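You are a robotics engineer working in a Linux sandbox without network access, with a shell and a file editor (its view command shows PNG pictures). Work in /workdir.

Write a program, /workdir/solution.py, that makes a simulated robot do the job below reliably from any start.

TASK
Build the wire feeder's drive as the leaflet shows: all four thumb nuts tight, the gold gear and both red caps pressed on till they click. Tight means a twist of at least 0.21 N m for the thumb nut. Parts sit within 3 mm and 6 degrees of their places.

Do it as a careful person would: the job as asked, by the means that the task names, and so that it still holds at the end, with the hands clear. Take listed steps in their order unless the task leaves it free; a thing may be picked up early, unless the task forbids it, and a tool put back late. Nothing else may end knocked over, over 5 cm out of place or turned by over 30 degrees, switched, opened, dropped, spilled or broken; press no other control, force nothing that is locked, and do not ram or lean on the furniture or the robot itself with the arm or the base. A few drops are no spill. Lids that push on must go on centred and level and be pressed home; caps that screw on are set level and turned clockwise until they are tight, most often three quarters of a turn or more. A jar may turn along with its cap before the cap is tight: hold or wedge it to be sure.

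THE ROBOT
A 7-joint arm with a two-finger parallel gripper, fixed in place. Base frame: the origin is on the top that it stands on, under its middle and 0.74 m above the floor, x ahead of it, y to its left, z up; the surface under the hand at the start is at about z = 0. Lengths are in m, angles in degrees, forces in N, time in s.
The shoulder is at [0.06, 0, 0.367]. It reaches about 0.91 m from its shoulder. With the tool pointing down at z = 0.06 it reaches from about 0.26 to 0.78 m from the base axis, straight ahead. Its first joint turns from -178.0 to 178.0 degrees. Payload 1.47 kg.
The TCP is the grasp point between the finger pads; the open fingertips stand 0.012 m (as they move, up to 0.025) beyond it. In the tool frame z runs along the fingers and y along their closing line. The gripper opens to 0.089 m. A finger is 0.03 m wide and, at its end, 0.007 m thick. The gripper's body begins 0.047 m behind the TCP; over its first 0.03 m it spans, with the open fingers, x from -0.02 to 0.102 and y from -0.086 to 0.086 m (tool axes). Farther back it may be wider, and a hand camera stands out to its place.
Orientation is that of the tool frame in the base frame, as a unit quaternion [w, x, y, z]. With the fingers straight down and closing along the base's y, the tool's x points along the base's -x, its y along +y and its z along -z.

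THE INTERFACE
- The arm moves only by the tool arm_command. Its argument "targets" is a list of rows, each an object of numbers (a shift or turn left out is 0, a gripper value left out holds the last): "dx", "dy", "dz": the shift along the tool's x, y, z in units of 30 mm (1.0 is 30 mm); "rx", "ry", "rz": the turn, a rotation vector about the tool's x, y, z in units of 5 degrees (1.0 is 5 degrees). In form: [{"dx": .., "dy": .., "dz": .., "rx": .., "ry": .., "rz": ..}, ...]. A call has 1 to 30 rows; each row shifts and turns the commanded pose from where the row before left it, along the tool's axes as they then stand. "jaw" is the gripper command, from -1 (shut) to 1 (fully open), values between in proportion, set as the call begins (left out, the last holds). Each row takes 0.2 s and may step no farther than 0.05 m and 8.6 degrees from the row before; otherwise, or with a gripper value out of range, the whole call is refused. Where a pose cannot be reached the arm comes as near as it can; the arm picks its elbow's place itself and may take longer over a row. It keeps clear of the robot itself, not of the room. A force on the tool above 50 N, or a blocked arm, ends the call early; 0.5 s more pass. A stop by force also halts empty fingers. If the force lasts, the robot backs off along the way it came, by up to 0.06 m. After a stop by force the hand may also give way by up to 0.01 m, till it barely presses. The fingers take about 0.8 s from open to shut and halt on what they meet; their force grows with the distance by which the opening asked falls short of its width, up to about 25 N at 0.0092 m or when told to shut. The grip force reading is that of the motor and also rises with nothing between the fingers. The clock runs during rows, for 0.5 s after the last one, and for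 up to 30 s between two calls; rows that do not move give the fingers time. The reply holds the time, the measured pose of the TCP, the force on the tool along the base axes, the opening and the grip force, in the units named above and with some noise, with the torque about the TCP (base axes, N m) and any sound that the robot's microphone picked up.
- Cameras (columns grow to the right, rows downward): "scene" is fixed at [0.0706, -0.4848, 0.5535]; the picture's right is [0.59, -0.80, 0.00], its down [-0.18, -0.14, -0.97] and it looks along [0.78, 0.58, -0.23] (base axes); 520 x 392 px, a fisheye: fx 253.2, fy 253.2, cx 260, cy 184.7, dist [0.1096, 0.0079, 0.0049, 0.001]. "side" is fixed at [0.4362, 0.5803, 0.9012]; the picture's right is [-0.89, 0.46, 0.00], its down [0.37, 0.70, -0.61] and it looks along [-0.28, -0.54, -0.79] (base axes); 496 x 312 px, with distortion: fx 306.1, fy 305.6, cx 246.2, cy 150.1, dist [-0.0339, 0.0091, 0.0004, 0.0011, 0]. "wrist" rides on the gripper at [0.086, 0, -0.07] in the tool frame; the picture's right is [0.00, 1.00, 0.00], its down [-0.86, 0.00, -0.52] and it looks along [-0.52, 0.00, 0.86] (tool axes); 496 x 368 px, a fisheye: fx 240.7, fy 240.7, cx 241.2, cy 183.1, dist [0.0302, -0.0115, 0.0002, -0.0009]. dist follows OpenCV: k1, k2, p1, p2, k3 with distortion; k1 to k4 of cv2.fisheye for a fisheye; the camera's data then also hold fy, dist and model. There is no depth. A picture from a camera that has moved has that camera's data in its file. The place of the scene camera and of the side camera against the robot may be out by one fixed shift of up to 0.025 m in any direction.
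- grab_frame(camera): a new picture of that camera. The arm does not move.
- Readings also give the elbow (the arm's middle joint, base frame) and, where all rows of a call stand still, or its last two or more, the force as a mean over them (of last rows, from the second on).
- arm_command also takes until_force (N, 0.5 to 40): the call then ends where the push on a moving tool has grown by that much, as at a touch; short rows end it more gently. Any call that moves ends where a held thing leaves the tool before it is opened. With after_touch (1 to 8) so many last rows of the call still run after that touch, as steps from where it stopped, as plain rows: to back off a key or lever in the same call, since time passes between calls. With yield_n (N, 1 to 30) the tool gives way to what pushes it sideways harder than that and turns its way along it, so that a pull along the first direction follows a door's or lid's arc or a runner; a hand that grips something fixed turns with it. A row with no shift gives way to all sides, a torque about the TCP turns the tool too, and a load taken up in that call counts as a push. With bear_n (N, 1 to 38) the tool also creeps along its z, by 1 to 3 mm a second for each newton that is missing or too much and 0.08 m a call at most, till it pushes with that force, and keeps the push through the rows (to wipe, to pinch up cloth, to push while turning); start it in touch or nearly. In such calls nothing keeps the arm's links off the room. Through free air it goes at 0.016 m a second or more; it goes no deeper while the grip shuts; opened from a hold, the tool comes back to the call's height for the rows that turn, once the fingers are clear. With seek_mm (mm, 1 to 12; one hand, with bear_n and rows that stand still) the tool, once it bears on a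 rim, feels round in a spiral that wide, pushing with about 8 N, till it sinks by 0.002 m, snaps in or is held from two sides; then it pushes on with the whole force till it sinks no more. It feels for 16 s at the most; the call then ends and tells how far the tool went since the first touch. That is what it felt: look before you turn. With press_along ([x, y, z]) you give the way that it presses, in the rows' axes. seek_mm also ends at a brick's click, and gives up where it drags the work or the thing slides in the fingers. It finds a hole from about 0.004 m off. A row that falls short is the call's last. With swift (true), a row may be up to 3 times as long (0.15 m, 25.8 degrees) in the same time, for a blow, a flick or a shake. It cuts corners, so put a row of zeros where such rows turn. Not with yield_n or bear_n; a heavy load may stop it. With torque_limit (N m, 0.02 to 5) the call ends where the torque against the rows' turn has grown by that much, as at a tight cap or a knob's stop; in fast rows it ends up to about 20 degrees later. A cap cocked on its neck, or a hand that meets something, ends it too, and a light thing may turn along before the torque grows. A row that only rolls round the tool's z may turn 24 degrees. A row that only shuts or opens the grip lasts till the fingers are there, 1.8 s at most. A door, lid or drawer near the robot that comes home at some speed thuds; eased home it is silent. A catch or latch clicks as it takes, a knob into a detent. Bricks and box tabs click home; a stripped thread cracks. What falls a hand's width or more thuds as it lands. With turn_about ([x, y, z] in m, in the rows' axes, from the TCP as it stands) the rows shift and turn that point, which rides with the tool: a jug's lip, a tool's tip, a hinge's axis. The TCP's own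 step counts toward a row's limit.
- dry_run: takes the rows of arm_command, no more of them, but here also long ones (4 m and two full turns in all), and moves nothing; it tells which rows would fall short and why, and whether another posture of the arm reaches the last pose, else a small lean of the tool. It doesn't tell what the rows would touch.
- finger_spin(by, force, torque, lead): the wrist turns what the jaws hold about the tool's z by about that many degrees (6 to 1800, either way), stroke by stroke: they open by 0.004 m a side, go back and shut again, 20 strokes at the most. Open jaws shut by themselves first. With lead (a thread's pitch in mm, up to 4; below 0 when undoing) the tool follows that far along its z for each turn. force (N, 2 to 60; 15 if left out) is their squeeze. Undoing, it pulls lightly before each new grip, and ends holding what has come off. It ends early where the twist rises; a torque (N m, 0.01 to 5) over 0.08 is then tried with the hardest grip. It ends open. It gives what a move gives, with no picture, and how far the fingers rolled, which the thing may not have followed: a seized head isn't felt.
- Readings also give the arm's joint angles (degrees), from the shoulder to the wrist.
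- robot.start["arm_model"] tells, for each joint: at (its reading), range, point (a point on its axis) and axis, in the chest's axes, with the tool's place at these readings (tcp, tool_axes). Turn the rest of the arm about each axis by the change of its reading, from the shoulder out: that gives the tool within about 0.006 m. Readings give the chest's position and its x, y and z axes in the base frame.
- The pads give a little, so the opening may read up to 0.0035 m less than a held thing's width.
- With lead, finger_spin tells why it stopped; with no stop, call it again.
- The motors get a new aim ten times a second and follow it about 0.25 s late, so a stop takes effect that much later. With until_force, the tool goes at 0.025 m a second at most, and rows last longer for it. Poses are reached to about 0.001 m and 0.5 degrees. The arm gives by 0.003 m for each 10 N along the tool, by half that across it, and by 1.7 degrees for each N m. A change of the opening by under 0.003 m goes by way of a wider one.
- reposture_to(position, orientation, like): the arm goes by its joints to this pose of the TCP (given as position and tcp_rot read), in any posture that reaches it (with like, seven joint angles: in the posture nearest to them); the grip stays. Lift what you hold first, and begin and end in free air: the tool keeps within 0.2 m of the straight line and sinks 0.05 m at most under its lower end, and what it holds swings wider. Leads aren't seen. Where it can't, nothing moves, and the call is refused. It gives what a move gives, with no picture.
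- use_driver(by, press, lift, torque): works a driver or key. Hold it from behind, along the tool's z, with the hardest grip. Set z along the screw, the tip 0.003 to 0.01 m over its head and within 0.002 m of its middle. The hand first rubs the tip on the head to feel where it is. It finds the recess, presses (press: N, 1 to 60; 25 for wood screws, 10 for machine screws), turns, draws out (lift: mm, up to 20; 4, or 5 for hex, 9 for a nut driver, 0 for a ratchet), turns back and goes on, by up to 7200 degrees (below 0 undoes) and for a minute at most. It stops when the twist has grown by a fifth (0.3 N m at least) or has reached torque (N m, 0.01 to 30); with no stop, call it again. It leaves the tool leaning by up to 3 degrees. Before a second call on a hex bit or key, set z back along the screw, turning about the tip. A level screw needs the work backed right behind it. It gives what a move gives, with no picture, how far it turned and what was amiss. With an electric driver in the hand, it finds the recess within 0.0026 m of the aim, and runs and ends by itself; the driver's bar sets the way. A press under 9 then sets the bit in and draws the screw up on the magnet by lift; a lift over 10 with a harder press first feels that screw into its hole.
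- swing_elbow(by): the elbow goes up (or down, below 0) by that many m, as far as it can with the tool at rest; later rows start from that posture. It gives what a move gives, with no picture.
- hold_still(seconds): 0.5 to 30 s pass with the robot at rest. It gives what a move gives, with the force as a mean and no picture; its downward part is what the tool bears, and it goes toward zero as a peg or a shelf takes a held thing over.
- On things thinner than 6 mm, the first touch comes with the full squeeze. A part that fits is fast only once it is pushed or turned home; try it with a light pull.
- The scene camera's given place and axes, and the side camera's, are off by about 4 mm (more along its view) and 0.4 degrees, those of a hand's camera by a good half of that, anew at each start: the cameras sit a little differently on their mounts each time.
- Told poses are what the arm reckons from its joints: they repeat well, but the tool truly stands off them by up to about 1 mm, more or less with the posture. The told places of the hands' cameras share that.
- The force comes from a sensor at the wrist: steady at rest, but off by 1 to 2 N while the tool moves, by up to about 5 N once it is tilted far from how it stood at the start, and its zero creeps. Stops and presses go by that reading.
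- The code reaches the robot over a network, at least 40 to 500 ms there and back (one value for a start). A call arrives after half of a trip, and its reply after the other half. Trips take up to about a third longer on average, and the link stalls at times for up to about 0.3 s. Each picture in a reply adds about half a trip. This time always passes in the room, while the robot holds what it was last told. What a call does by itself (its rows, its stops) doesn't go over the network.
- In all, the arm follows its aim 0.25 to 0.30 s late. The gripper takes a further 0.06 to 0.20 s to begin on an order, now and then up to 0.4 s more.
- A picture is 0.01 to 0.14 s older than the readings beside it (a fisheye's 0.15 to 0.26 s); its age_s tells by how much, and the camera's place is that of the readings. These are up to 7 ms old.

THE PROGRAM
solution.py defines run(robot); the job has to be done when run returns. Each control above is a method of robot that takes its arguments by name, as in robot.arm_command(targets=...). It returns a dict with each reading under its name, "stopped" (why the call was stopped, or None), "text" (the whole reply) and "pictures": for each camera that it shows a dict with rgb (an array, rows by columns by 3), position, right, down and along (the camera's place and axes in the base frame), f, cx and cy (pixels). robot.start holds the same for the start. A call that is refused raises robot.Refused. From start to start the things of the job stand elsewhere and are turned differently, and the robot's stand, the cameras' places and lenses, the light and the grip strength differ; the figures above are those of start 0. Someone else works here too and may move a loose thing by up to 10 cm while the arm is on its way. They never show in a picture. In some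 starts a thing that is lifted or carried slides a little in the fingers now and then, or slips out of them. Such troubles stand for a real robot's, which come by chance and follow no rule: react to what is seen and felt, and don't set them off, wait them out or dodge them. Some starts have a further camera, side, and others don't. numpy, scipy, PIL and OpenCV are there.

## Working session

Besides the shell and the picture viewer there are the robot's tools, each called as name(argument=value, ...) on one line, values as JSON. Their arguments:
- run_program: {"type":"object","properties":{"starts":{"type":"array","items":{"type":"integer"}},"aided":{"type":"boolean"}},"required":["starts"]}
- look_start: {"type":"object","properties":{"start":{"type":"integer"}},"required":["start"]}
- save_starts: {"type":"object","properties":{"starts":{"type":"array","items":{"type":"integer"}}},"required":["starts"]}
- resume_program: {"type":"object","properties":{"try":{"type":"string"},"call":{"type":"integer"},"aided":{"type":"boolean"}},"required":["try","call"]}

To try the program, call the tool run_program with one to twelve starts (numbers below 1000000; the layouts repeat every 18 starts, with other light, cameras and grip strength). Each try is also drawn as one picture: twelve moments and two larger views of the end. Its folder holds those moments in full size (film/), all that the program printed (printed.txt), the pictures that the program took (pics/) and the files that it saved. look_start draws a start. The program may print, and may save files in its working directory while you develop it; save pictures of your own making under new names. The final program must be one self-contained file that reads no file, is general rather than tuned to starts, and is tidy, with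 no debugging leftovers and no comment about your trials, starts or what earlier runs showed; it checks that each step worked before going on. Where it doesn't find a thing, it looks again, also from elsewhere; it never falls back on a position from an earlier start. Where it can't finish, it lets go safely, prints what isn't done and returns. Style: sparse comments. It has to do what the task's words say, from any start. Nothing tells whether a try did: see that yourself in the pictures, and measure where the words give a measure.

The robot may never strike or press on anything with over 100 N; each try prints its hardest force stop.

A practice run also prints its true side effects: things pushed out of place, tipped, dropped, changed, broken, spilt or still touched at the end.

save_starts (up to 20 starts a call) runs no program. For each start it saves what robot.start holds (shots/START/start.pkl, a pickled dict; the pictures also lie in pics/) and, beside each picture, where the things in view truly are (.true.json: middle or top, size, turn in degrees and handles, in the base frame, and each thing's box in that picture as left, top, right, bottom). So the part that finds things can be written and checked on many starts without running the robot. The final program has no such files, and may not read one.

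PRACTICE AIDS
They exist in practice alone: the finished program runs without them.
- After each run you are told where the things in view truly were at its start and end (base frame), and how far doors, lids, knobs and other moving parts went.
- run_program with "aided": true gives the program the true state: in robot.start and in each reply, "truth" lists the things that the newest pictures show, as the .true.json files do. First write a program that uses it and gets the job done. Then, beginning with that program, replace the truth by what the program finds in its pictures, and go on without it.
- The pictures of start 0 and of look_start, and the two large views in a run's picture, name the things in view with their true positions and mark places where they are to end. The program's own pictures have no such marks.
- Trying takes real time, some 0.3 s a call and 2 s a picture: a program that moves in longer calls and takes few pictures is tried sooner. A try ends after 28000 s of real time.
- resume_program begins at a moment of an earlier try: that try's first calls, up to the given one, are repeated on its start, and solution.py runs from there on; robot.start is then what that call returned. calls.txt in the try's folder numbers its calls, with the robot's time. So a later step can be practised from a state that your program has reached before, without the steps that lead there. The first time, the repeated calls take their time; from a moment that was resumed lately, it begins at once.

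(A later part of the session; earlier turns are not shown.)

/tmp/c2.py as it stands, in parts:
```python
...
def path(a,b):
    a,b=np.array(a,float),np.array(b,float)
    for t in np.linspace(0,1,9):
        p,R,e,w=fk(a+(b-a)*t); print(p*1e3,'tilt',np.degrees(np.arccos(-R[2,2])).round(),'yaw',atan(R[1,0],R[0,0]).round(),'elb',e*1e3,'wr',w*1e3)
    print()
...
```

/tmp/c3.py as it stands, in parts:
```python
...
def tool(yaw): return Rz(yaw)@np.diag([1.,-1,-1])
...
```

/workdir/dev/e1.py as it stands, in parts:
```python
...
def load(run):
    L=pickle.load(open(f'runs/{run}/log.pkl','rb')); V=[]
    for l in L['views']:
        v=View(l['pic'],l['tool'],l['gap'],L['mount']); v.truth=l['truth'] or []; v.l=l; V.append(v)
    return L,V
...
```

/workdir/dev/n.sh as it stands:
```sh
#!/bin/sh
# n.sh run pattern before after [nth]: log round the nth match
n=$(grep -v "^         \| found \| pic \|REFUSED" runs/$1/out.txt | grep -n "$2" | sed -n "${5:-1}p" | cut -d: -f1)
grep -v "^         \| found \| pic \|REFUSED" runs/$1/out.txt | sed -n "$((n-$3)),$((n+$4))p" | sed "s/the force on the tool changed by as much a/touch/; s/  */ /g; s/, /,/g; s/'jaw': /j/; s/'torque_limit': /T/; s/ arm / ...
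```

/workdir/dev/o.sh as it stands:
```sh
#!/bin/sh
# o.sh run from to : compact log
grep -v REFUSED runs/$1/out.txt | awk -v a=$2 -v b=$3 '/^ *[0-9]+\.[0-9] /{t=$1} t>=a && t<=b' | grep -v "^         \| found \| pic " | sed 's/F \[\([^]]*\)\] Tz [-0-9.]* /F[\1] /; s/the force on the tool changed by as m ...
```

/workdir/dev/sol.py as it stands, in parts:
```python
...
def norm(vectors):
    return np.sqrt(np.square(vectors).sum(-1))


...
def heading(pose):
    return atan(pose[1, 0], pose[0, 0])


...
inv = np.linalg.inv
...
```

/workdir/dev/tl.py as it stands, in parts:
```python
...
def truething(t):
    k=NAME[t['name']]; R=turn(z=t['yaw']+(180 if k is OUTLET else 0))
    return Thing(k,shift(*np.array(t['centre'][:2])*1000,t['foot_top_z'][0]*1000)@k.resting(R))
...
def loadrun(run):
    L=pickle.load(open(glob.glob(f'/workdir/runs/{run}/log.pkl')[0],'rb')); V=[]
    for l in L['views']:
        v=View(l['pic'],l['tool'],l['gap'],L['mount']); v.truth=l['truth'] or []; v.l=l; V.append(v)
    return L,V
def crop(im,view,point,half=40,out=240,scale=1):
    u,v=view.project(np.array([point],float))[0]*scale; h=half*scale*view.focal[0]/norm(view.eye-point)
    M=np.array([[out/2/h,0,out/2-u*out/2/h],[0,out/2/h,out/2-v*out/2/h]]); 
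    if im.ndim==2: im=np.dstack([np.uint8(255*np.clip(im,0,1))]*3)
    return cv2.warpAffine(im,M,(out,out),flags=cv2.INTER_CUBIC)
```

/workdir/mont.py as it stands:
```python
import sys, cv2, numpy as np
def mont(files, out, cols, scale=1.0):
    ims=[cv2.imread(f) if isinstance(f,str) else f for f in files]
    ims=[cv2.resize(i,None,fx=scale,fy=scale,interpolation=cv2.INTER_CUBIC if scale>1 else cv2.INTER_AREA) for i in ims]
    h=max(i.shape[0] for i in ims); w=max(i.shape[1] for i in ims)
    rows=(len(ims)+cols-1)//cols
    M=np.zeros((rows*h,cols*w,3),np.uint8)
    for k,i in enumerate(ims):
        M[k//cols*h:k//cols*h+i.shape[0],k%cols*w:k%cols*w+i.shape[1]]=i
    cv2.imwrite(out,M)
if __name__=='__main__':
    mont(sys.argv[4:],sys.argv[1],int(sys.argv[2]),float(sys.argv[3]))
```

```bash
cd /workdir && grep -h "TROUBLE\|grip .*pressure arm\|step [67] " runs/025_start80/out.txt | cut -c1-170 | head -40; echo; cat runs/025_start80/printed.txt | tail -8; ls runs/025_start80 runs/025_start80/pics | head -20; cat dev/tl.py | head -50
```

```text
 119.4 TROUBLE the middle guide slid in the fingers
 273.7 ===== step 6 pressure arm 0.0s [([-14.0, 296.0, 75.0, -143.0], -8.2), ([-14.0, 296.0, 75.0, 37.0], -10.0)]
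 273.7 grip 0.2s pressure arm [ 159.1 -173.6   19. ] yaw -51 lean 0 sc 0.69+0.10 ([-64.0, 219.0, 34.0, 13.0, 23.0, 5.0], 10.4, 'slanted')
 278.0 grip 0.2s pressure arm [ 159.5 -173.4   19. ] yaw -51 lean 0 sc 0.71+0.10 ([-64.0, 219.0, 34.0, 13.0, 23.0, 5.0], 10.4, 'slanted')
 282.9 TROUBLE the fingers didn't get the pressure arm
 282.9 ===== step 6 pressure arm 0.0s [([-14.0, 296.0, 75.0, -143.0], -8.2), ([-14.0, 296.0, 75.0, 37.0], -10.0)]
 285.9 grip 0.1s pressure arm [397.2  18.5  19. ] yaw 82 lean 0 sc 0.72+0.05 ([-1.0, 334.0, 29.0, -97.0, 0.0, 0.0], -8.6, '')
 298.2 grip 0.0s pressure arm [397.   18.8  19. ] yaw 82 lean 0 sc 0.76+0.10 ([-1.0, 334.0, 29.0, -97.0, 0.0, 0.0], -9.0, '')
 315.1 ===== step 7 pressure arm 0.0s [([-47.0, 254.0, 75.0, 114.0], -8.9), ([-47.0, 254.0, 75.0, -66.0], -9.3)]
 315.1 grip 0.2s pressure arm [ 159.6 -173.5   19. ] yaw -51 lean 0 sc 0.65+0.06 ([-65.0, 203.0, 34.0, 14.0, 23.0, 6.0], 10.4, 'slanted')
 326.0 grip 0.2s pressure arm [ 159.4 -173.5   19. ] yaw -51 lean 0 sc 0.70+0.10 ([-65.0, 203.0, 34.0, 14.0, 23.0, 6.0], 10.8, 'slanted')
 334.8 TROUBLE the fingers didn't get the pressure arm
 334.8 ===== step 7 pressure arm 0.0s [([-47.0, 254.0, 75.0, 114.0], -8.5), ([-47.0, 254.0, 75.0, -66.0], -9.7)]
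 337.7 grip 0.2s pressure arm [ 162.3 -171.8   19. ] yaw -50 lean 0 sc 0.63+0.03 ([-63.0, 227.0, 36.0, 10.0, 21.0, 19.0], 11.2, 'slanted')
 341.7 grip 0.2s pressure arm [ 161.7 -172.    19. ] yaw -52 lean 0 sc 0.69+0.10 ([-63.0, 227.0, 36.0, 9.0, 21.0, 19.0], 11.1, 'slanted')
 346.8 TROUBLE the fingers didn't get the pressure arm
 346.8 ===== step 7 pressure arm 0.0s [([-47.0, 254.0, 75.0, 114.0], -8.5), ([-47.0, 254.0, 75.0, -66.0], -9.7)]
 449.9 grip 0.2s pressure arm [ 162.3 -171.5   19. ] yaw -50 lean 0 sc 0.59+0.06 ([-63.0, 227.0, 36.0, -170.0, 21.0, 19.0], 12.4, 'slanted')
 461.4 grip 0.2s pressure arm [ 162.7 -171.5   19. ] yaw -50 lean 0 sc 0.70+0.10 ([-63.0, 227.0, 36.0, -170.0, 20.0, 19.0], 12.4, 'slanted')
 466.6 TROUBLE the fingers didn't get the pressure arm
 466.6 ===== step 7 pressure arm 0.0s [([-47.0, 254.0, 75.0, 114.0], -8.9), ([-47.0, 254.0, 75.0, -66.0], -9.3)]
 473.5 grip 0.2s pressure arm [ 162.5 -171.4   19. ] yaw -50 lean 0 sc 0.62+0.07 ([-63.0, 215.0, 37.0, 7.0, 18.0, 33.0], 14.0, 'slanted')
 479.8 TROUBLE the fingers didn't get the pressure arm
 479.8 ===== step 7 pressure arm 0.0s [([-47.0, 254.0, 75.0, 114.0], -8.9), ([-47.0, 254.0, 75.0, -66.0], -9.3)]
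 483.0 grip 0.2s pressure arm [ 162.7 -170.5   19. ] yaw -50 lean 0 sc 0.64+0.06 ([-63.0, 215.0, 37.0, -173.0, 18.0, 33.0], 15.8, 'slanted')
 491.5 grip 0.2s pressure arm [ 162.3 -170.    19. ] yaw -50 lean 0 sc 0.73+0.10 ([-63.0, 214.0, 37.0, -173.0, 18.0, 33.0], 15.8, 'slanted')
 496.6 TROUBLE the fingers didn't get the pressure arm
 496.6 ===== step 7 pressure arm 0.0s [([-47.0, 254.0, 75.0, 114.0], -8.9), ([-47.0, 254.0, 75.0, -66.0], -9.3)]
 605.6 grip 0.3s pressure arm [ 162.6 -169.4   19. ] yaw -48 lean 0 sc 0.60+0.06 ([-63.0, 226.0, 36.0, 11.0, 20.0, 20.0], 16.8, 'slanted')
 614.0 grip 0.3s pressure arm [ 158.6 -172.9   19. ] yaw -58 lean 0 sc 0.52+0.02 ([-63.0, 223.0, 35.0, 3.0, 15.0, 16.0], 15.0, 'slanted')
 621.2 TROUBLE the fingers didn't get the pressure arm
 621.2 ===== step 7 pressure arm 0.0s [([-47.0, 254.0, 75.0, 114.0], -8.9), ([-47.0, 254.0, 75.0, -66.0], -9.3)]
 624.9 grip 0.4s pressure arm [ 163.  -169.6   19. ] yaw -47 lean 0 sc 0.65+0.07 ([-63.0, 202.0, 34.0, 16.0, 23.0, 7.0], 17.0, 'slanted')
 637.6 grip 0.3s pressure arm [ 162.6 -169.9   19. ] yaw -48 lean 0 sc 0.69+0.10 ([-62.0, 218.0, 34.0, 14.0, 23.0, 6.0], 17.3, 'slanted')
 643.5 TROUBLE the fingers didn't get the pressure arm
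 643.5 ===== step 7 pressure arm 0.0s [([-47.0, 254.0, 75.0, 114.0], -8.5), ([-47.0, 254.0, 75.0, -66.0], -9.7)]
 646.5 grip 0.2s pressure arm [ 162.9 -170.1   19. ] yaw -47 lean 0 sc 0.64+0.07 ([-63.0, 203.0, 34.0, 16.0, 23.0, 7.0], 17.2, 'slanted')
 650.9 grip 0.3s pressure arm [ 162.9 -170.    19. ] yaw -47 lean 0 sc 0.67+0.10 ([-63.0, 203.0, 34.0, 16.0, 23.0, 7.0], 17.2, 'slanted')
 660.2 TROUBLE the fingers didn't get the pressure arm
 660.2 ===== step 7 pressure arm 0.0s [([-47.0, 254.0, 75.0, 114.0], -8.5), ([-47.0, 254.0, 75.0, -66.0], -9.7)]

Trying again: the fingers didn't get the pressure arm.
Trying again: the fingers didn't get the pressure arm.
Trying again: the fingers didn't get the pressure arm.
Trying again: the fingers didn't get the pressure arm.
Trying again: the fingers didn't get the pressure arm.
Not fitted: pressure arm, grooved roll, grooved roll, thumb nut, thumb nut, thumb nut, thumb nut, pressure roll, pressure roll, red cap, red cap.
max err 1.0
sim 814 s, real 810 s, 530 calls
runs/025_start80:
calls.txt
film
film.png
log.pkl
out.txt
pics
printed.txt
solution.py

runs/025_start80/pics:
000_scene.json
000_scene.png
000_side.json
000_side.png
000_wrist.json
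000_wrist.png
007_wrist.json
007_wrist.png
011_wrist.json
import sys; sys.path[:0]=['/workdir/dev','/workdir']
from sol import *
import pickle,glob,time
from mont import mont
np.set_printoptions(suppress=True,precision=2,linewidth=200)
def toview(l,mount=np.eye(4)):
    T=shift(*1000*l['p']); T[:3,:3]=l['R']
    v=View(l['pic'],T,l.get('gap',88.8),mount); v.truth=l['o'].get('truth',[]); v.tag=l['tag']; return v
def survey(s):
    return [toview(l) for l in pickle.load(open(glob.glob(f'/workdir/runs/00[67]_start{s}/log.pkl')[0],'rb'))]
def draw(view,items,scale=2,screen=Shape()):
    im=cv2.resize(np.ascontiguousarray(view.rgb[...,::-1]),None,fx=scale,fy=scale,interpolation=cv2.INTER_CUBIC)
    for shape,pose,col in items:
        E=view.outline(shape,pose,screen,2.5) if pose is not None else shape.edges(2,view.eye)
        for u,v in view.project(apply(pose if pose is not None else np.eye(4),E[:,:3])):
            u,v=int((u+.5)*scale),int((v+.5)*scale)
            if 0<=u<im.shape[1] and 0<=v<im.shape[0]: im[v,u]=col; im[v,max(u-1,0)]=col
    return im
NAME={k.name:k for k in KINDS}; NAME['roll cap']=CAP
def truething(t):
    k=NAME[t['name']]; R=turn(z=t['yaw']+(180 if k is OUTLET else 0))
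    return Thing(k,shift(*np.array(t['centre'][:2])*1000,t['foot_top_z'][0]*1000)@k.resting(R))
def alltruth(s):
    import json
    T=[]
    for v in survey(s): T+=v.truth
    for g in glob.glob(f'/workdir/shots/{s}/pics/*.true.json'):
        j=json.load(open(g)); T+=j if isinstance(j,list) else j['things']
    out=[]
    for t in T:
        t=truething(t)
        if all(norm(t.middle-o.middle)>10 for o in out): out.append(t)
    return out
def yawof(t): return atan(t.pose[1,0],t.pose[0,0])
def compare(F,T,centre=None,reach=1e9):
    msg=[];E=[];S=[]
    for t in T:
        if centre is not None and norm(t.middle[:2]-centre[:2])>reach: continue
        f=min(F,key=lambda f:norm(f.middle-t.middle),default=None)
        if f is None or norm(f.middle-t.middle)>20: msg.append(f'MISS {t.kind.name} {t.middle[:2].round()}'); continue
        E.append(norm(f.middle-t.middle)); S.append(f.score)
        if f.kind.name!=t.kind.name: msg.append(f'{t.kind.name}->{f.kind.name} {f.score:.2f}')
        elif t.kind.period:
            e=wrap((yawof(f)-yawof(t))*360/t.kind.period)*t.kind.period/360
            if abs(e)>8: msg.append(f'yaw {t.kind.name} {e:.0f} {f.score:.2f}')
    ex=[f'{f.kind.name} {f.score:.2f}' for f in F if min(norm(f.middle-t.middle) for t in T)>20]
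    return 'n=%d/%d err max %.1f score min %.2f med %.2f'%(len(F),len(T),max(E,default=0),min(S,default=0),np.median(S or [0])),msg,'extra',ex
def loadrun(run):
    L=pickle.load(open(glob.glob(f'/workdir/runs/{run}/log.pkl')[0],'rb')); V=[]
    for l in L['views']:
```

```bash
cd /workdir && sed -n 50,80p dev/tl.py; dev/o.sh 025_start80 273 284; dev/o.sh 025_start80 326 335; grep -n "pic" runs/025_start80/out.txt | awk '$2>270 && $2<345' | head
```

```text
    for l in L['views']:
        v=View(l['pic'],l['tool'],l['gap'],L['mount']); v.truth=l['truth'] or []; v.l=l; V.append(v)
    return L,V
def crop(im,view,point,half=40,out=240,scale=1):
    u,v=view.project(np.array([point],float))[0]*scale; h=half*scale*view.focal[0]/norm(view.eye-point)
    M=np.array([[out/2/h,0,out/2-u*out/2/h],[0,out/2/h,out/2-v*out/2/h]]); 
    if im.ndim==2: im=np.dstack([np.uint8(255*np.clip(im,0,1))]*3)
    return cv2.warpAffine(im,M,(out,out),flags=cv2.INTER_CUBIC)
 273.7 #169 arm 2 rz0 [ 224.7 -111.5 138.8] F[-0.2,-0.6,0.2] gap 28.1/0.1 [45,46,-100,164,-113,-51,61] 
 273.7 ===== step 6 pressure arm 0.0s [([-14.0,296.0,75.0,-143.0],-8.2),([-14.0,296.0,75.0,37.0],-10.0)]
 273.7 grip 0.2s pressure arm [ 159.1 -173.6 19. ] yaw -51 lean 0 sc 0.69+0.10 ([-64.0,219.0,34.0,13.0,23.0,5.0],10.4,'slanted')
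 276.9 #170 arm 11 rz55 {'jaw': -0.28} [ 140.7 -209.1 79.5] F[-0.3,-0.7,-0.5] gap 31.9/0.0 [-37,55,-62,147,-104,-67,63] 
 278.0 grip 0.2s pressure arm [ 159.5 -173.4 19. ] yaw -51 lean 0 sc 0.71+0.10 ([-64.0,219.0,34.0,13.0,23.0,5.0],10.4,'slanted')
 279.6 #173 arm 1 rz0 {'jaw': -0.28} [ 141.5 -208.5 78.7] F[-0.8,-1.1,-0.1] gap 31.9/0.1 [-37,55,-62,147,-104,-67,63] 
 281.8 #174 arm 5 rz0 {'until_force': 5} [ 150.7 -201.8 53.3] F[-1.1,-1.4,1.0] gap 31.9/0.7 [-39,57,-56,148,-98,-65,60] row 4: touch 
 282.9 #175 arm 2 rz0 [ 134.8 -213.5 98.9] F[-0.6,-1.0,-0.4] gap 31.9/0.1 [-36,53,-66,147,-108,-68,65] 
 282.9 TROUBLE the fingers didn't get the pressure arm
 282.9 ===== step 6 pressure arm 0.0s [([-14.0,296.0,75.0,-143.0],-8.2),([-14.0,296.0,75.0,37.0],-10.0)]
 326.0 grip 0.2s pressure arm [ 159.4 -173.5 19. ] yaw -51 lean 0 sc 0.70+0.10 ([-65.0,203.0,34.0,14.0,23.0,6.0],10.8,'slanted')
 327.7 #203 arm 1 rz0 {'jaw': -0.34} [ 132.2 -196.5 79.4] F[-0.4,-1.2,-0.7] gap 29.6/0.0 [-158,79,80,150,108,-60,-147] 
 330.4 #204 arm 5 rz0 {'until_force': 5} [ 148.2 -183.1 33.3] F[-0.8,-1.1,-0.4] gap 29.6/0.0 [-153,80,70,151,97,-54,-140] 
 331.7 #205 arm 1 rz0 {'jaw': -1.0} [ 148. -184. 38.1] F[-2.1,-1.5,13.5] gap 0.0/22.5 [-153,80,71,150,99,-55,-141] 
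 333.7 #206 arm 1 rz0 {'jaw': -0.34} [ 148.2 -184.4 38.4] F[-0.6,-1.2,-0.5] gap 29.9/0.0 [-153,79,72,150,99,-55,-141] 
 334.8 #207 arm 2 rz0 [ 132.2 -196.9 79.5] F[-0.3,-1.5,-0.9] gap 29.9/0.1 [-158,78,79,149,108,-59,-147] 
 334.8 TROUBLE the fingers didn't get the pressure arm
 334.8 ===== step 7 pressure arm 0.0s [([-47.0,254.0,75.0,114.0],-8.5),([-47.0,254.0,75.0,-66.0],-9.7)]
244: 278.0 #172 pic 28
254: 285.9 #178 pic 29
267: 298.2 #186 pic 30
276: 309.6 #192 pic 31
291: 326.0 #202 pic 32
303: 337.7 #210 pic 33
311: 341.7 #213 pic 34
```

```bash
cd /workdir && cat > /tmp/a.py <<'E'
import sys; sys.path[:0]=['/workdir/dev']
from tl import *
L,V=loadrun('025_start80')
ims=[cv2.resize(np.ascontiguousarray(V[i].rgb[...,::-1]),None,fx=1.5,fy=1.5,interpolation=cv2.INTER_CUBIC) for i in (28,33)]
cv2.imwrite('/tmp/a.png',np.hstack(ims))
P=L['plate']; print(P[:3,3],heading(P))
for t in V[28].truth:
    if 'arm' in t['name']: print(t); th=truething(t); print((inv(P)@th.pose)[:3,3],heading(inv(P)@th.pose))
E
python3 /tmp/a.py
```

```text
[ 263.29 -101.34   46.  ] -135.01779731423557
{'name': 'pressure arm', 'centre': [0.398, 0.019, 0.019], 'size': [0.074, 0.02, 0.038], 'yaw': 82.0, 'tilt': 0, 'foot_top_z': [0.0, 0.038]}
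[-159.59   25.76  -46.  ] -142.98220268576446
{'name': 'pressure arm', 'centre': [0.16, -0.173, 0.019], 'size': [0.074, 0.02, 0.038], 'yaw': -51.0, 'tilt': 0, 'foot_top_z': [0.0, 0.038]}
[121.   -48.18 -46.  ] 84.01779731423555
```

View /tmp/a.png

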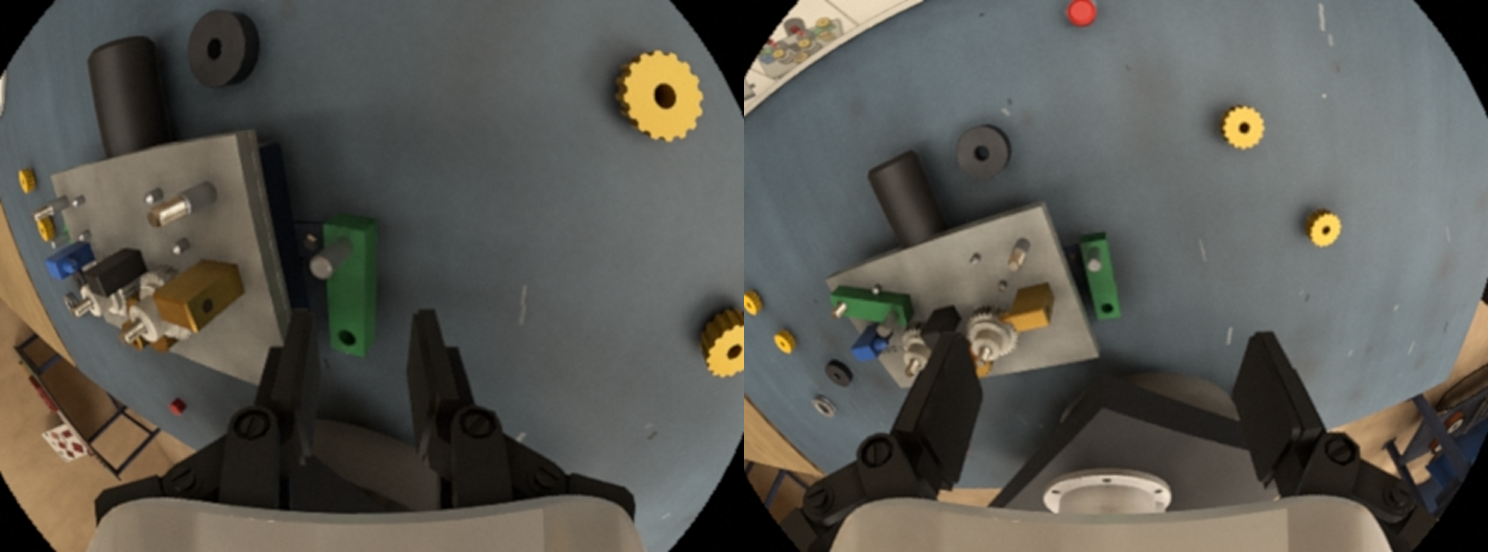

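```bash
cd /workdir && dev/n.sh 025_start86 "can't be gripped" 12 6; grep -c TROUBLE runs/025_start86/out.txt; grep TROUBLE runs/025_start86/out.txt | cut -c1-100 | head -20
```

```text
 286.2 #137 13 rz-55 [ 224.5 -111.6 147.1] F [0.1,-0.3,-0.6] Tz -0.01 gap 21.6/24.0 [47,44,-102,162,-117,-51,65] 
 287.5 load [-0.7 0.1]
 287.5 goal [ 225.1 -111.6 89.5] plate shift [-0.33,0.22,-0.19]
 291.7 #140 7 rz0 {'until_force': 5} [ 225.1 -110.7 89.3] F [0.2,0.5,0.7] Tz -0.01 gap 21.6/23.7 [33,37,-83,165,-102,-38,52] row 7: touch 
 291.7 touch at -0.2
 291.7 seated [ 0. 0.9 -0.2]
 293.2 #141 1 rz0 {j-0.37} [ 225. -111.6 89.2] F [-0.3,0.2,-0.1] Tz -0.02 gap 27.6/0.2 [32,37,-83,165,-102,-38,52] 
 294.5 #142 2 rz0 [ 224.8 -111.1 139.4] F [-0.5,-0.3,-0.3] Tz -0.02 gap 27.6/0.1 [47,43,-100,163,-116,-48,65] 
 294.5 ===== step 6 pressure 0.0s [([-14.0,296.0,75.0,-143.0],-8.2),([-14.0,296.0,75.0,37.0],-10.0)]
 294.5 grip 0.0s pressure [ 396.9 -114.2 19. ] yaw 106 lean 0 sc 0.76+0.07 ([-22.0,369.0,29.0,-53.0,-0.0,0.0],-9.0,'')
 298.2 #143 13 rz80 {j-0.28} [ 402.4 -136.3 78.4] F [-0.1,0.1,0.0] Tz -0.02 gap 31.5/0.1 [32,70,-74,126,-99,-66,165] 
 299.6 grip 10.4s pressure [ 397. -113.8 19. ] yaw 105 lean 0 sc 0.74+0.10 None
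 299.6 TROUBLE the pressure can't be gripped where it lies
 299.6 ===== step 6 pressure 0.0s [([-14.0,296.0,75.0,-143.0],-8.2),([-14.0,296.0,75.0,37.0],-10.0)]
 313.6 #146 9 rz-56 {j1.0} [ 405.5 -118.1 190.6] F [0.1,-0.1,-0.3] Tz -0.02 gap 88.5/0.0 [40,56,-86,124,-117,-69,121] 
 314.9 grip 0.0s pressure [ 396.8 -113.5 19. ] yaw 105 lean 0 sc 0.74+0.08 ([-21.0,368.0,29.0,-53.0,-0.0,0.0],-9.0,'')
 318.8 #149 10 rz56 {j-0.28} [ 403.1 -135. 79.1] F [-0.2,-0.3,-0.1] Tz -0.02 gap 32.4/0.0 [32,70,-75,126,-98,-66,166] 
 320.1 grip 10.2s pressure [ 396.9 -113.8 19. ] yaw 105 lean 0 sc 0.73+0.10 None
 320.1 TROUBLE the pressure can't be gripped where it lies
12
 299.6 TROUBLE the pressure arm can't be gripped where it lies
 320.1 TROUBLE the pressure arm can't be gripped where it lies
 624.3 TROUBLE the thumb nut didn't get tight
 689.4 TROUBLE the thumb nut didn't take the thread
 744.8 TROUBLE the thumb nut didn't take the thread
 799.7 TROUBLE the thumb nut didn't take the thread
 854.1 TROUBLE the thumb nut didn't take the thread
 908.5 TROUBLE the thumb nut didn't take the thread
 968.3 TROUBLE the thumb nut didn't take the thread
1024.0 TROUBLE the thumb nut didn't take the thread
1078.2 TROUBLE the thumb nut didn't take the thread
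1132.2 TROUBLE the thumb nut didn't take the thread
```

```bash
cd /workdir && dev/n.sh 025_start86 "step 10" 0 22 | cut -c1-150; python3 -c "
import pickle;d=pickle.load(open('shots/0/start.pkl','rb'));print([j['range'] for j in d['arm_model']['joints']] if 'joints' in d['arm_model'] else d['arm_model'])"
```

```text
 496.8 ===== step 10 thumb nut 0.1s [([-17.0,223.0,102.0,52.0],-9.9)]
 496.8 grip 0.0s thumb nut [471.5 -94.5 8.5] yaw -0 lean 0 sc 0.81+0.10 ([-13.0,422.0,28.0,43.0,-0.0,-0.0],-9.9,'')
 500.3 #228 9 rz-45 {j-0.08} [470.8 -94.2 79.2] F [0.1,0.0,-0.3] Tz -0.01 gap 40.5/0.1 [32,66,-68,111,-106,-62,80] 
 501.7 grip 0.0s thumb nut [471.3 -95.2 8.5] yaw 0 lean 0 sc 0.82+0.10 ([-13.0,422.0,28.0,43.0,-0.0,-0.0],-9.9,'')
 503.6 #231 1 rz-0 {j-0.08} [471.5 -95.7 78.1] F [-0.1,0.6,-0.5] Tz -0.02 gap 40.5/0.1 [31,67,-68,110,-106,-62,80] 
 506.5 #232 5 rz-0 {'until_force': 5} [471.1 -95.2 27.3] F [0.1,0.0,-0.4] Tz -0.01 gap 40.5/0.1 [29,71,-63,109,-101,-59,77] 
 508.0 #233 1 rz0 {j-1.0} [471.3 -94.7 27.4] F [0.2,0.0,-0.1] Tz -0.01 gap 27.6/24.0 [29,71,-63,109,-101,-59,77] 
 510.8 #234 9 rz-5 [273.2 -64.4 129.2] F [0.1,0.0,-0.5] Tz -0.02 gap 27.6/23.9 [57,44,-92,158,-112,-49,51] 
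 512.2 load [0.3 0. ]
 512.2 goal [272.9 -63.9 101.5] plate shift [-0.23,-0.1,0.07]
 515.6 #237 9 rz-110 {j-1.0} [273.7 -64.8 128.7] F [0.0,0.0,-0.2] Tz -0.02 gap 27.6/23.9 [51,18,-80,153,-142,-30,-29] 
 517.7 #238 4 rz-0 {'until_force': 5} [273.8 -63.3 109.1] F [0.6,0.0,1.0] Tz -0.01 gap 27.6/23.9 [40,20,-70,153,-135,-27,-35] row 4: touch 
 517.7 touch at 7.6
 521.3 #239 14 rz230 {T0.12,j-1.0} [273. -62.5 108.5] F [-2.3,4.1,0.3] Tz 0.0 gap 27.6/23.9 [54,60,-87,161,-99,-61,162] 
 522.5 #240 1 rz-0 {'until_force': 3} [273. -62.5 108.5] F [-0.1,2.8,-1.0] Tz -0.03 gap 27.6/23.9 [54,59,-87,161,-99,-60,162] row 1: touch 
 527.3 #241 16 rz-260 {j-0.21} [272.8 -63.8 113. ] F [-0.1,0.1,-0.5] Tz -0.02 gap 34.8/0.0 [34,15,-61,152,-148,-25,-52] 
 529.4 #242 4 rz0 {T0.1,j-0.48} [272.9 -63. 112.9] F [1.3,2.7,0.5] Tz -0.03 gap 28.5/14.0 [34,15,-61,152,-148,-25,-52] 
 531.2 #243 4 rz0 {j-0.21} [272.6 -63.7 111.9] F [-0.5,0.3,-0.2] Tz -0.02 gap 34.8/0.0 [33,15,-60,152,-147,-25,-52] 
 533.6 #244 4 rz0 {T0.1,j-0.48} [273.2 -63. 112.3] F [1.2,3.2,-0.4] Tz -0.02 gap 28.5/14.4 [33,15,-60,152,-147,-25,-52] 
 535.5 #245 4 rz0 {j-0.21} [272.9 -63.7 112.2] F [0.0,0.1,-0.4] Tz -0.01 gap 34.8/0.0 [33,15,-60,152,-147,-25,-52] 
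 537.4 #246 4 rz0 {T0.1,j-0.48} [273.1 -62.8 112.5] F [0.9,3.3,-0.4] Tz -0.04 gap 28.5/13.9 [33,15,-60,152,-147,-25,-52] 
 539.5 #247 4 rz0 {j-0.21} [272.9 -63.3 113.5] F [-0.2,-0.4,-0.4] Tz -0.02 gap 34.8/0.1 [34,15,-61,151,-148,-25,-51] 
 541.6 #248 4 rz0 {T0.1,j-0.48} [273. -62.9 113.6] F [1.2,3.9,-0.4] Tz -0.03 gap 28.5/14.2 [34,15,-61,151,-148,-25,-51] 
{'at': [-48.33, -16.59, 5.33, 138.57, 1.79, 57.95, 135.79], 'range': [[-175.0, 175.0], [-116.0, 118.0], [-175.0, 175.0], [-3.0, 181.0], [-175.0, 175.0], [-95.0, 178.0], [-175.0, 175.0]], 'point': [[0.06, 0.0, 0.0], [0.06, 0.0, 0.0], [0.0044, 0.0625, 0.2808], [0.0413, 0.0283, 0.2958], [0.2808, -0.2009, 0.1798], [0.2808, -0.2009, 0.1798], [0.3353, -0.2539, 0.0828]], 'axis': [[0.0, 0.0, 1.0], [0.747, 0.6648, 0.0], [-0.1898, 0.2133, 0.9584], [0.6845, 0.7285, -0.0265], [0.6081, -0.5907, -0.5304], [0.6968, 0.7173, -0.0001], [0.0002, -0.0003, -1.0]], 'slides': [False, False, False, False, False, False, False], 'tcp': [0.3353, -0.2539, -0.067], 'tool_axes': [[-1.0, -0.0008, -0.0002], [-0.0008, 1.0, -0.0003], [0.0002, -0.0003, -1.0]]}
```

```bash
cd /workdir && for f in runs/0*/out.txt; do grep -v "^         \| found \| pic \|REFUSED" $f | grep -B2 "TROUBLE.*\(slipped\|slid\)" | grep -v "^--" | sed "s/^/$(dirname $f | cut -c6-) /" | sed 's/F \[.*Tz [-0-9.]* //; s/\[[-0-9, ]*\] / /; s/  */ /g' | cut -c1-150; done | tail -75; grep -c "===== step" runs/025*/out.txt | awk -F: '{s+=$2} END {print s}'
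```

```text
013_start6 381.5 TROUBLE the arm fell short of its aim
013_start6 382.7 #199 arm 11 rz53 [410.6 154.6 140.8] gap 0.0/15.2 stopped in row 3: the held thing left the tool; the commanded pose is now the measu
013_start6 382.7 TROUBLE the thumb nut slipped out of the fingers
016_start6 299.0 #172 arm 1 rz0 {'jaw': -1.0} [756.5 403.1 47.2] gap 9.9/27.7 
016_start6 300.2 #173 arm 2 rz0 [736.2 387.9 100.2] gap 0.0/22.8 
016_start6 300.2 TROUBLE the pressure arm slipped out of the fingers
017_start20 174.1 #90 arm 1 rz0 {'jaw': -1.0} [640.4 252.8 38.2] gap 19.4/27.9 
017_start20 176.3 #91 arm 30 rz47 [515.3 198.1 96.2] gap 0.0/22.6 row 7: the held thing left the tool; the commande 
017_start20 176.3 TROUBLE the drive gear slipped out of the fingers
019_start19 123.0 #80 arm 19 rz132 [383.9 -36.7 119.6] gap 20.0/27.9 
019_start19 124.2 load [-0. 4.7]
019_start19 124.2 TROUBLE the pressure arm slid in the fingers
019_start19 150.9 #94 arm 28 rz183 [384.2 -36.3 119.4] gap 20.0/28.1 
019_start19 152.0 load [0. 4.7]
019_start19 152.0 TROUBLE the pressure arm slid in the fingers
019_start19 179.0 #108 arm 28 rz183 [381.3 -37.1 118.6] gap 20.0/28.3 
019_start19 180.1 load [0. 3.1]
019_start19 180.1 TROUBLE the pressure arm slid in the fingers
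020_start57 244.6 #185 arm 1 rz0 {'jaw': -1.0} [ 256.7 -416.2 47.1] gap 13.9/28.5 
020_start57 246.9 #186 arm 9 rz-46 [ 224.6 -311.5 158.9] gap 0.0/22.6 row 8: the held thing left the tool; the commande 
020_start57 246.9 TROUBLE the outlet guide slipped out of the fingers
020_start58 139.4 #98 arm 1 rz0 {'jaw': -1.0} [ 578.5 -126.8 46.8] gap 14.0/27.1 
020_start58 141.6 #99 arm 5 rz0 [ 578.8 -127.6 205.9] gap 0.0/21.7 row 5: the held thing left the tool; the commande 
020_start58 141.6 TROUBLE the outlet guide slipped out of the fingers
020_start62 409.6 #280 arm 1 rz0 {'jaw': -1.0} [ -84.1 -286.1 47. ] gap 14.0/24.4 
020_start62 412.2 #281 arm 8 rz10 [ 8.6 -292.5 146.7] gap 0.0/19.4 row 7: the held thing left the tool; the commande 
020_start62 412.2 TROUBLE the outlet guide slipped out of the fingers
020_start69 939.1 #383 arm 1 rz0 {'jaw': -1.0} [649.4 319. 26.4] gap 39.2/27.8 
020_start69 941.3 #384 arm 12 rz-60 [538.8 325.7 135.2] gap 0.0/14.9 row 8: the held thing left the tool; the commande 
020_start69 941.3 TROUBLE the pressure roll slipped out of the fingers
020_start69 957.0 #393 arm 1 rz0 {'jaw': -1.0} [645.8 327.2 25.2] gap 39.2/27.5 
020_start69 959.1 #394 arm 15 rz-80 [567.7 329.4 119.4] gap 0.0/22.9 row 7: the held thing left the tool; the commande 
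020_start69 959.1 TROUBLE the pressure roll slipped out of the fingers
020_start69 974.0 #403 arm 1 rz0 {'jaw': -1.0} [653.6 322.9 25.4] gap 38.9/27.8 
020_start69 976.3 #404 arm 12 rz-60 [531.2 327.1 132.7] gap 0.0/20.4 row 8: the held thing left the tool; the commande 
020_start69 976.3 TROUBLE the pressure roll slipped out of the fingers
023_start13 224.1 #142 arm 1 rz0 {'jaw': -1.0} [ 220.8 -553.4 30. ] gap 24.0/28.1 
023_start13 225.2 #143 arm 2 rz-0 [ 250.2 -538.6 78.4] gap 0.0/22.3 
023_start13 225.2 TROUBLE the outlet guide slipped out of the fingers
023_start13 335.4 #207 arm 1 rz0 {'jaw': -1.0} [209.6 140.3 43.5] gap 21.3/28.1 
023_start13 336.4 #208 arm 2 rz0 [209.8 139.7 103.3] gap 0.0/1.7 
023_start13 336.4 TROUBLE the roll gear slipped out of the fingers
023_start13 584.3 #368 rep 0 rz0 [266.8 173.7 205.1] gap 19.6/28.5 
023_start13 586.7 #369 arm 9 rz-47 [480.3 380.8 155.4] gap 0.0/16.0 thud 
023_start13 586.7 TROUBLE the drive gear slipped out of the fingers
023_start6 153.5 #98 arm 1 rz0 {'jaw': -1.0} [501.6 380.9 46.3] gap 13.9/27.8 
023_start6 154.7 #99 arm 2 rz-0 [501.3 381.2 106.9] gap 0.0/11.0 
023_start6 154.7 TROUBLE the middle guide slipped out of the fingers
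025_start72 121.1 #78 arm 9 rz-5 [257. 14.8 106.5] gap 14.0/28.0 
025_start72 122.1 load [-0.9 3.6]
025_start72 122.1 TROUBLE the middle guide slid in the fingers
025_start72 731.5 #402 arm 2 rz0 {'until_force': 15} [239.2 -20.4 140.4] gap 28.5/27.8 
025_start72 734.0 #403 arm 9 rz-48 [ 380.3 -200.4 54.2] gap 0.0/17.6 
025_start72 734.0 TROUBLE the thumb nut slipped out of the fingers
025_start76 1106.5 #517 arm 26 rz-173 [300.7 320.9 54. ] gap 25.5/1.3 
025_start76 1107.6 #518 arm 4 rz-0 {'until_force': 4} [299.4 319.9 50. ] gap 0.0/18.3 row 2: the held thing left the tool; the commande 
025_start76 1107.6 TROUBLE the thumb nut slipped out of the fingers
025_start77 297.1 #174 arm 1 rz0 {'jaw': -1.0} [205.5 668.2 26.6] gap 38.1/27.9 
025_start77 300.1 #175 arm 14 rz-70 [238. 503.9 134.5] gap 0.0/16.2 row 12: the held thing left the tool; the command 
025_start77 300.1 TROUBLE the grooved roll slipped out of the fingers
025_start77 870.1 #394 arm 1 rz0 {'jaw': -1.0} [ 80.3 586.6 26.1] gap 38.9/27.1 
025_start77 872.7 #395 arm 16 rz90 [197.1 501.7 135.1] gap 0.0/21.4 row 10: the held thing left the tool; the command 
025_start77 872.7 TROUBLE the pressure roll slipped out of the fingers
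025_start80 118.3 #70 arm 20 rz108 [ 262.6 -101.5 106.1] gap 13.9/27.7 
025_start80 119.4 load [-0. 15.6]
025_start80 119.4 TROUBLE the middle guide slid in the fingers
025_start81 220.9 #131 arm 1 rz0 {'jaw': -1.0} [ 87. -384.5 29.1] gap 20.0/28.1 
025_start81 223.8 #132 arm 25 rz-160 [ 209.1 -313.9 139.4] gap 0.0/22.7 row 11: the held thing left the tool; the command 
025_start81 223.8 TROUBLE the pressure arm slipped out of the fingers
025_start87 413.8 #219 arm 2 rz0 [199.9 155.5 70.1] gap 69.6/27.7 
025_start87 416.9 #220 arm 16 rz94 [255.6 188.5 177.9] gap 18.0/2.5 row 11: the held thing left the tool; the command thud 
025_start87 416.9 TROUBLE the pressure arm slipped out of the fingers
264
```

```bash
cd /workdir && cat runs/025_start77/printed.txt | tail; cat > /tmp/a.py <<'E'
import sys; sys.path[:0]=['/workdir/dev']
from tl import *
L,V=loadrun('025_start77')
ims=[]
for i,v in enumerate(V):
    for t in v.truth:
        if t['name'] in('pressure roll','grooved roll'):
            c=1000*np.array(t['centre'])
            if norm(v.eye-c)<185 and (norm(v.tool[:2,3]-c[:2])<15 ) and not v.l['load']:
                im=crop(np.ascontiguousarray(v.rgb[...,::-1]),v,c,30,300); im=np.uint8(255*(im/255.)**.6); cv2.putText(im,f"{i} {t['name']} {t.get('tilt')}",(3,15),0,.5,(0,255,255)); ims.append(im)
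print(len(ims)); ims=ims[:10]; ims+=[ims[0]*0]*(-len(ims)%5)
cv2.imwrite('/tmp/a.png',np.vstack([np.hstack(ims[i:i+5]) for i in range(0,len(ims),5)]))
E
python3 /tmp/a.py
```

```text
Trying again: the grooved roll slipped out of the fingers.
Trying again: the pressure roll slipped out of the fingers.
The drive is built.
OFF thumb nut [-0.4 68.   0.5] 0 0
OFF thumb nut [-9.4 24.  -5.5] 0 0
OFF pressure roll [-0.4 -0.   0. ] 0 180
max err 68.0
sim 955 s, real 1017 s, 440 calls
7
```

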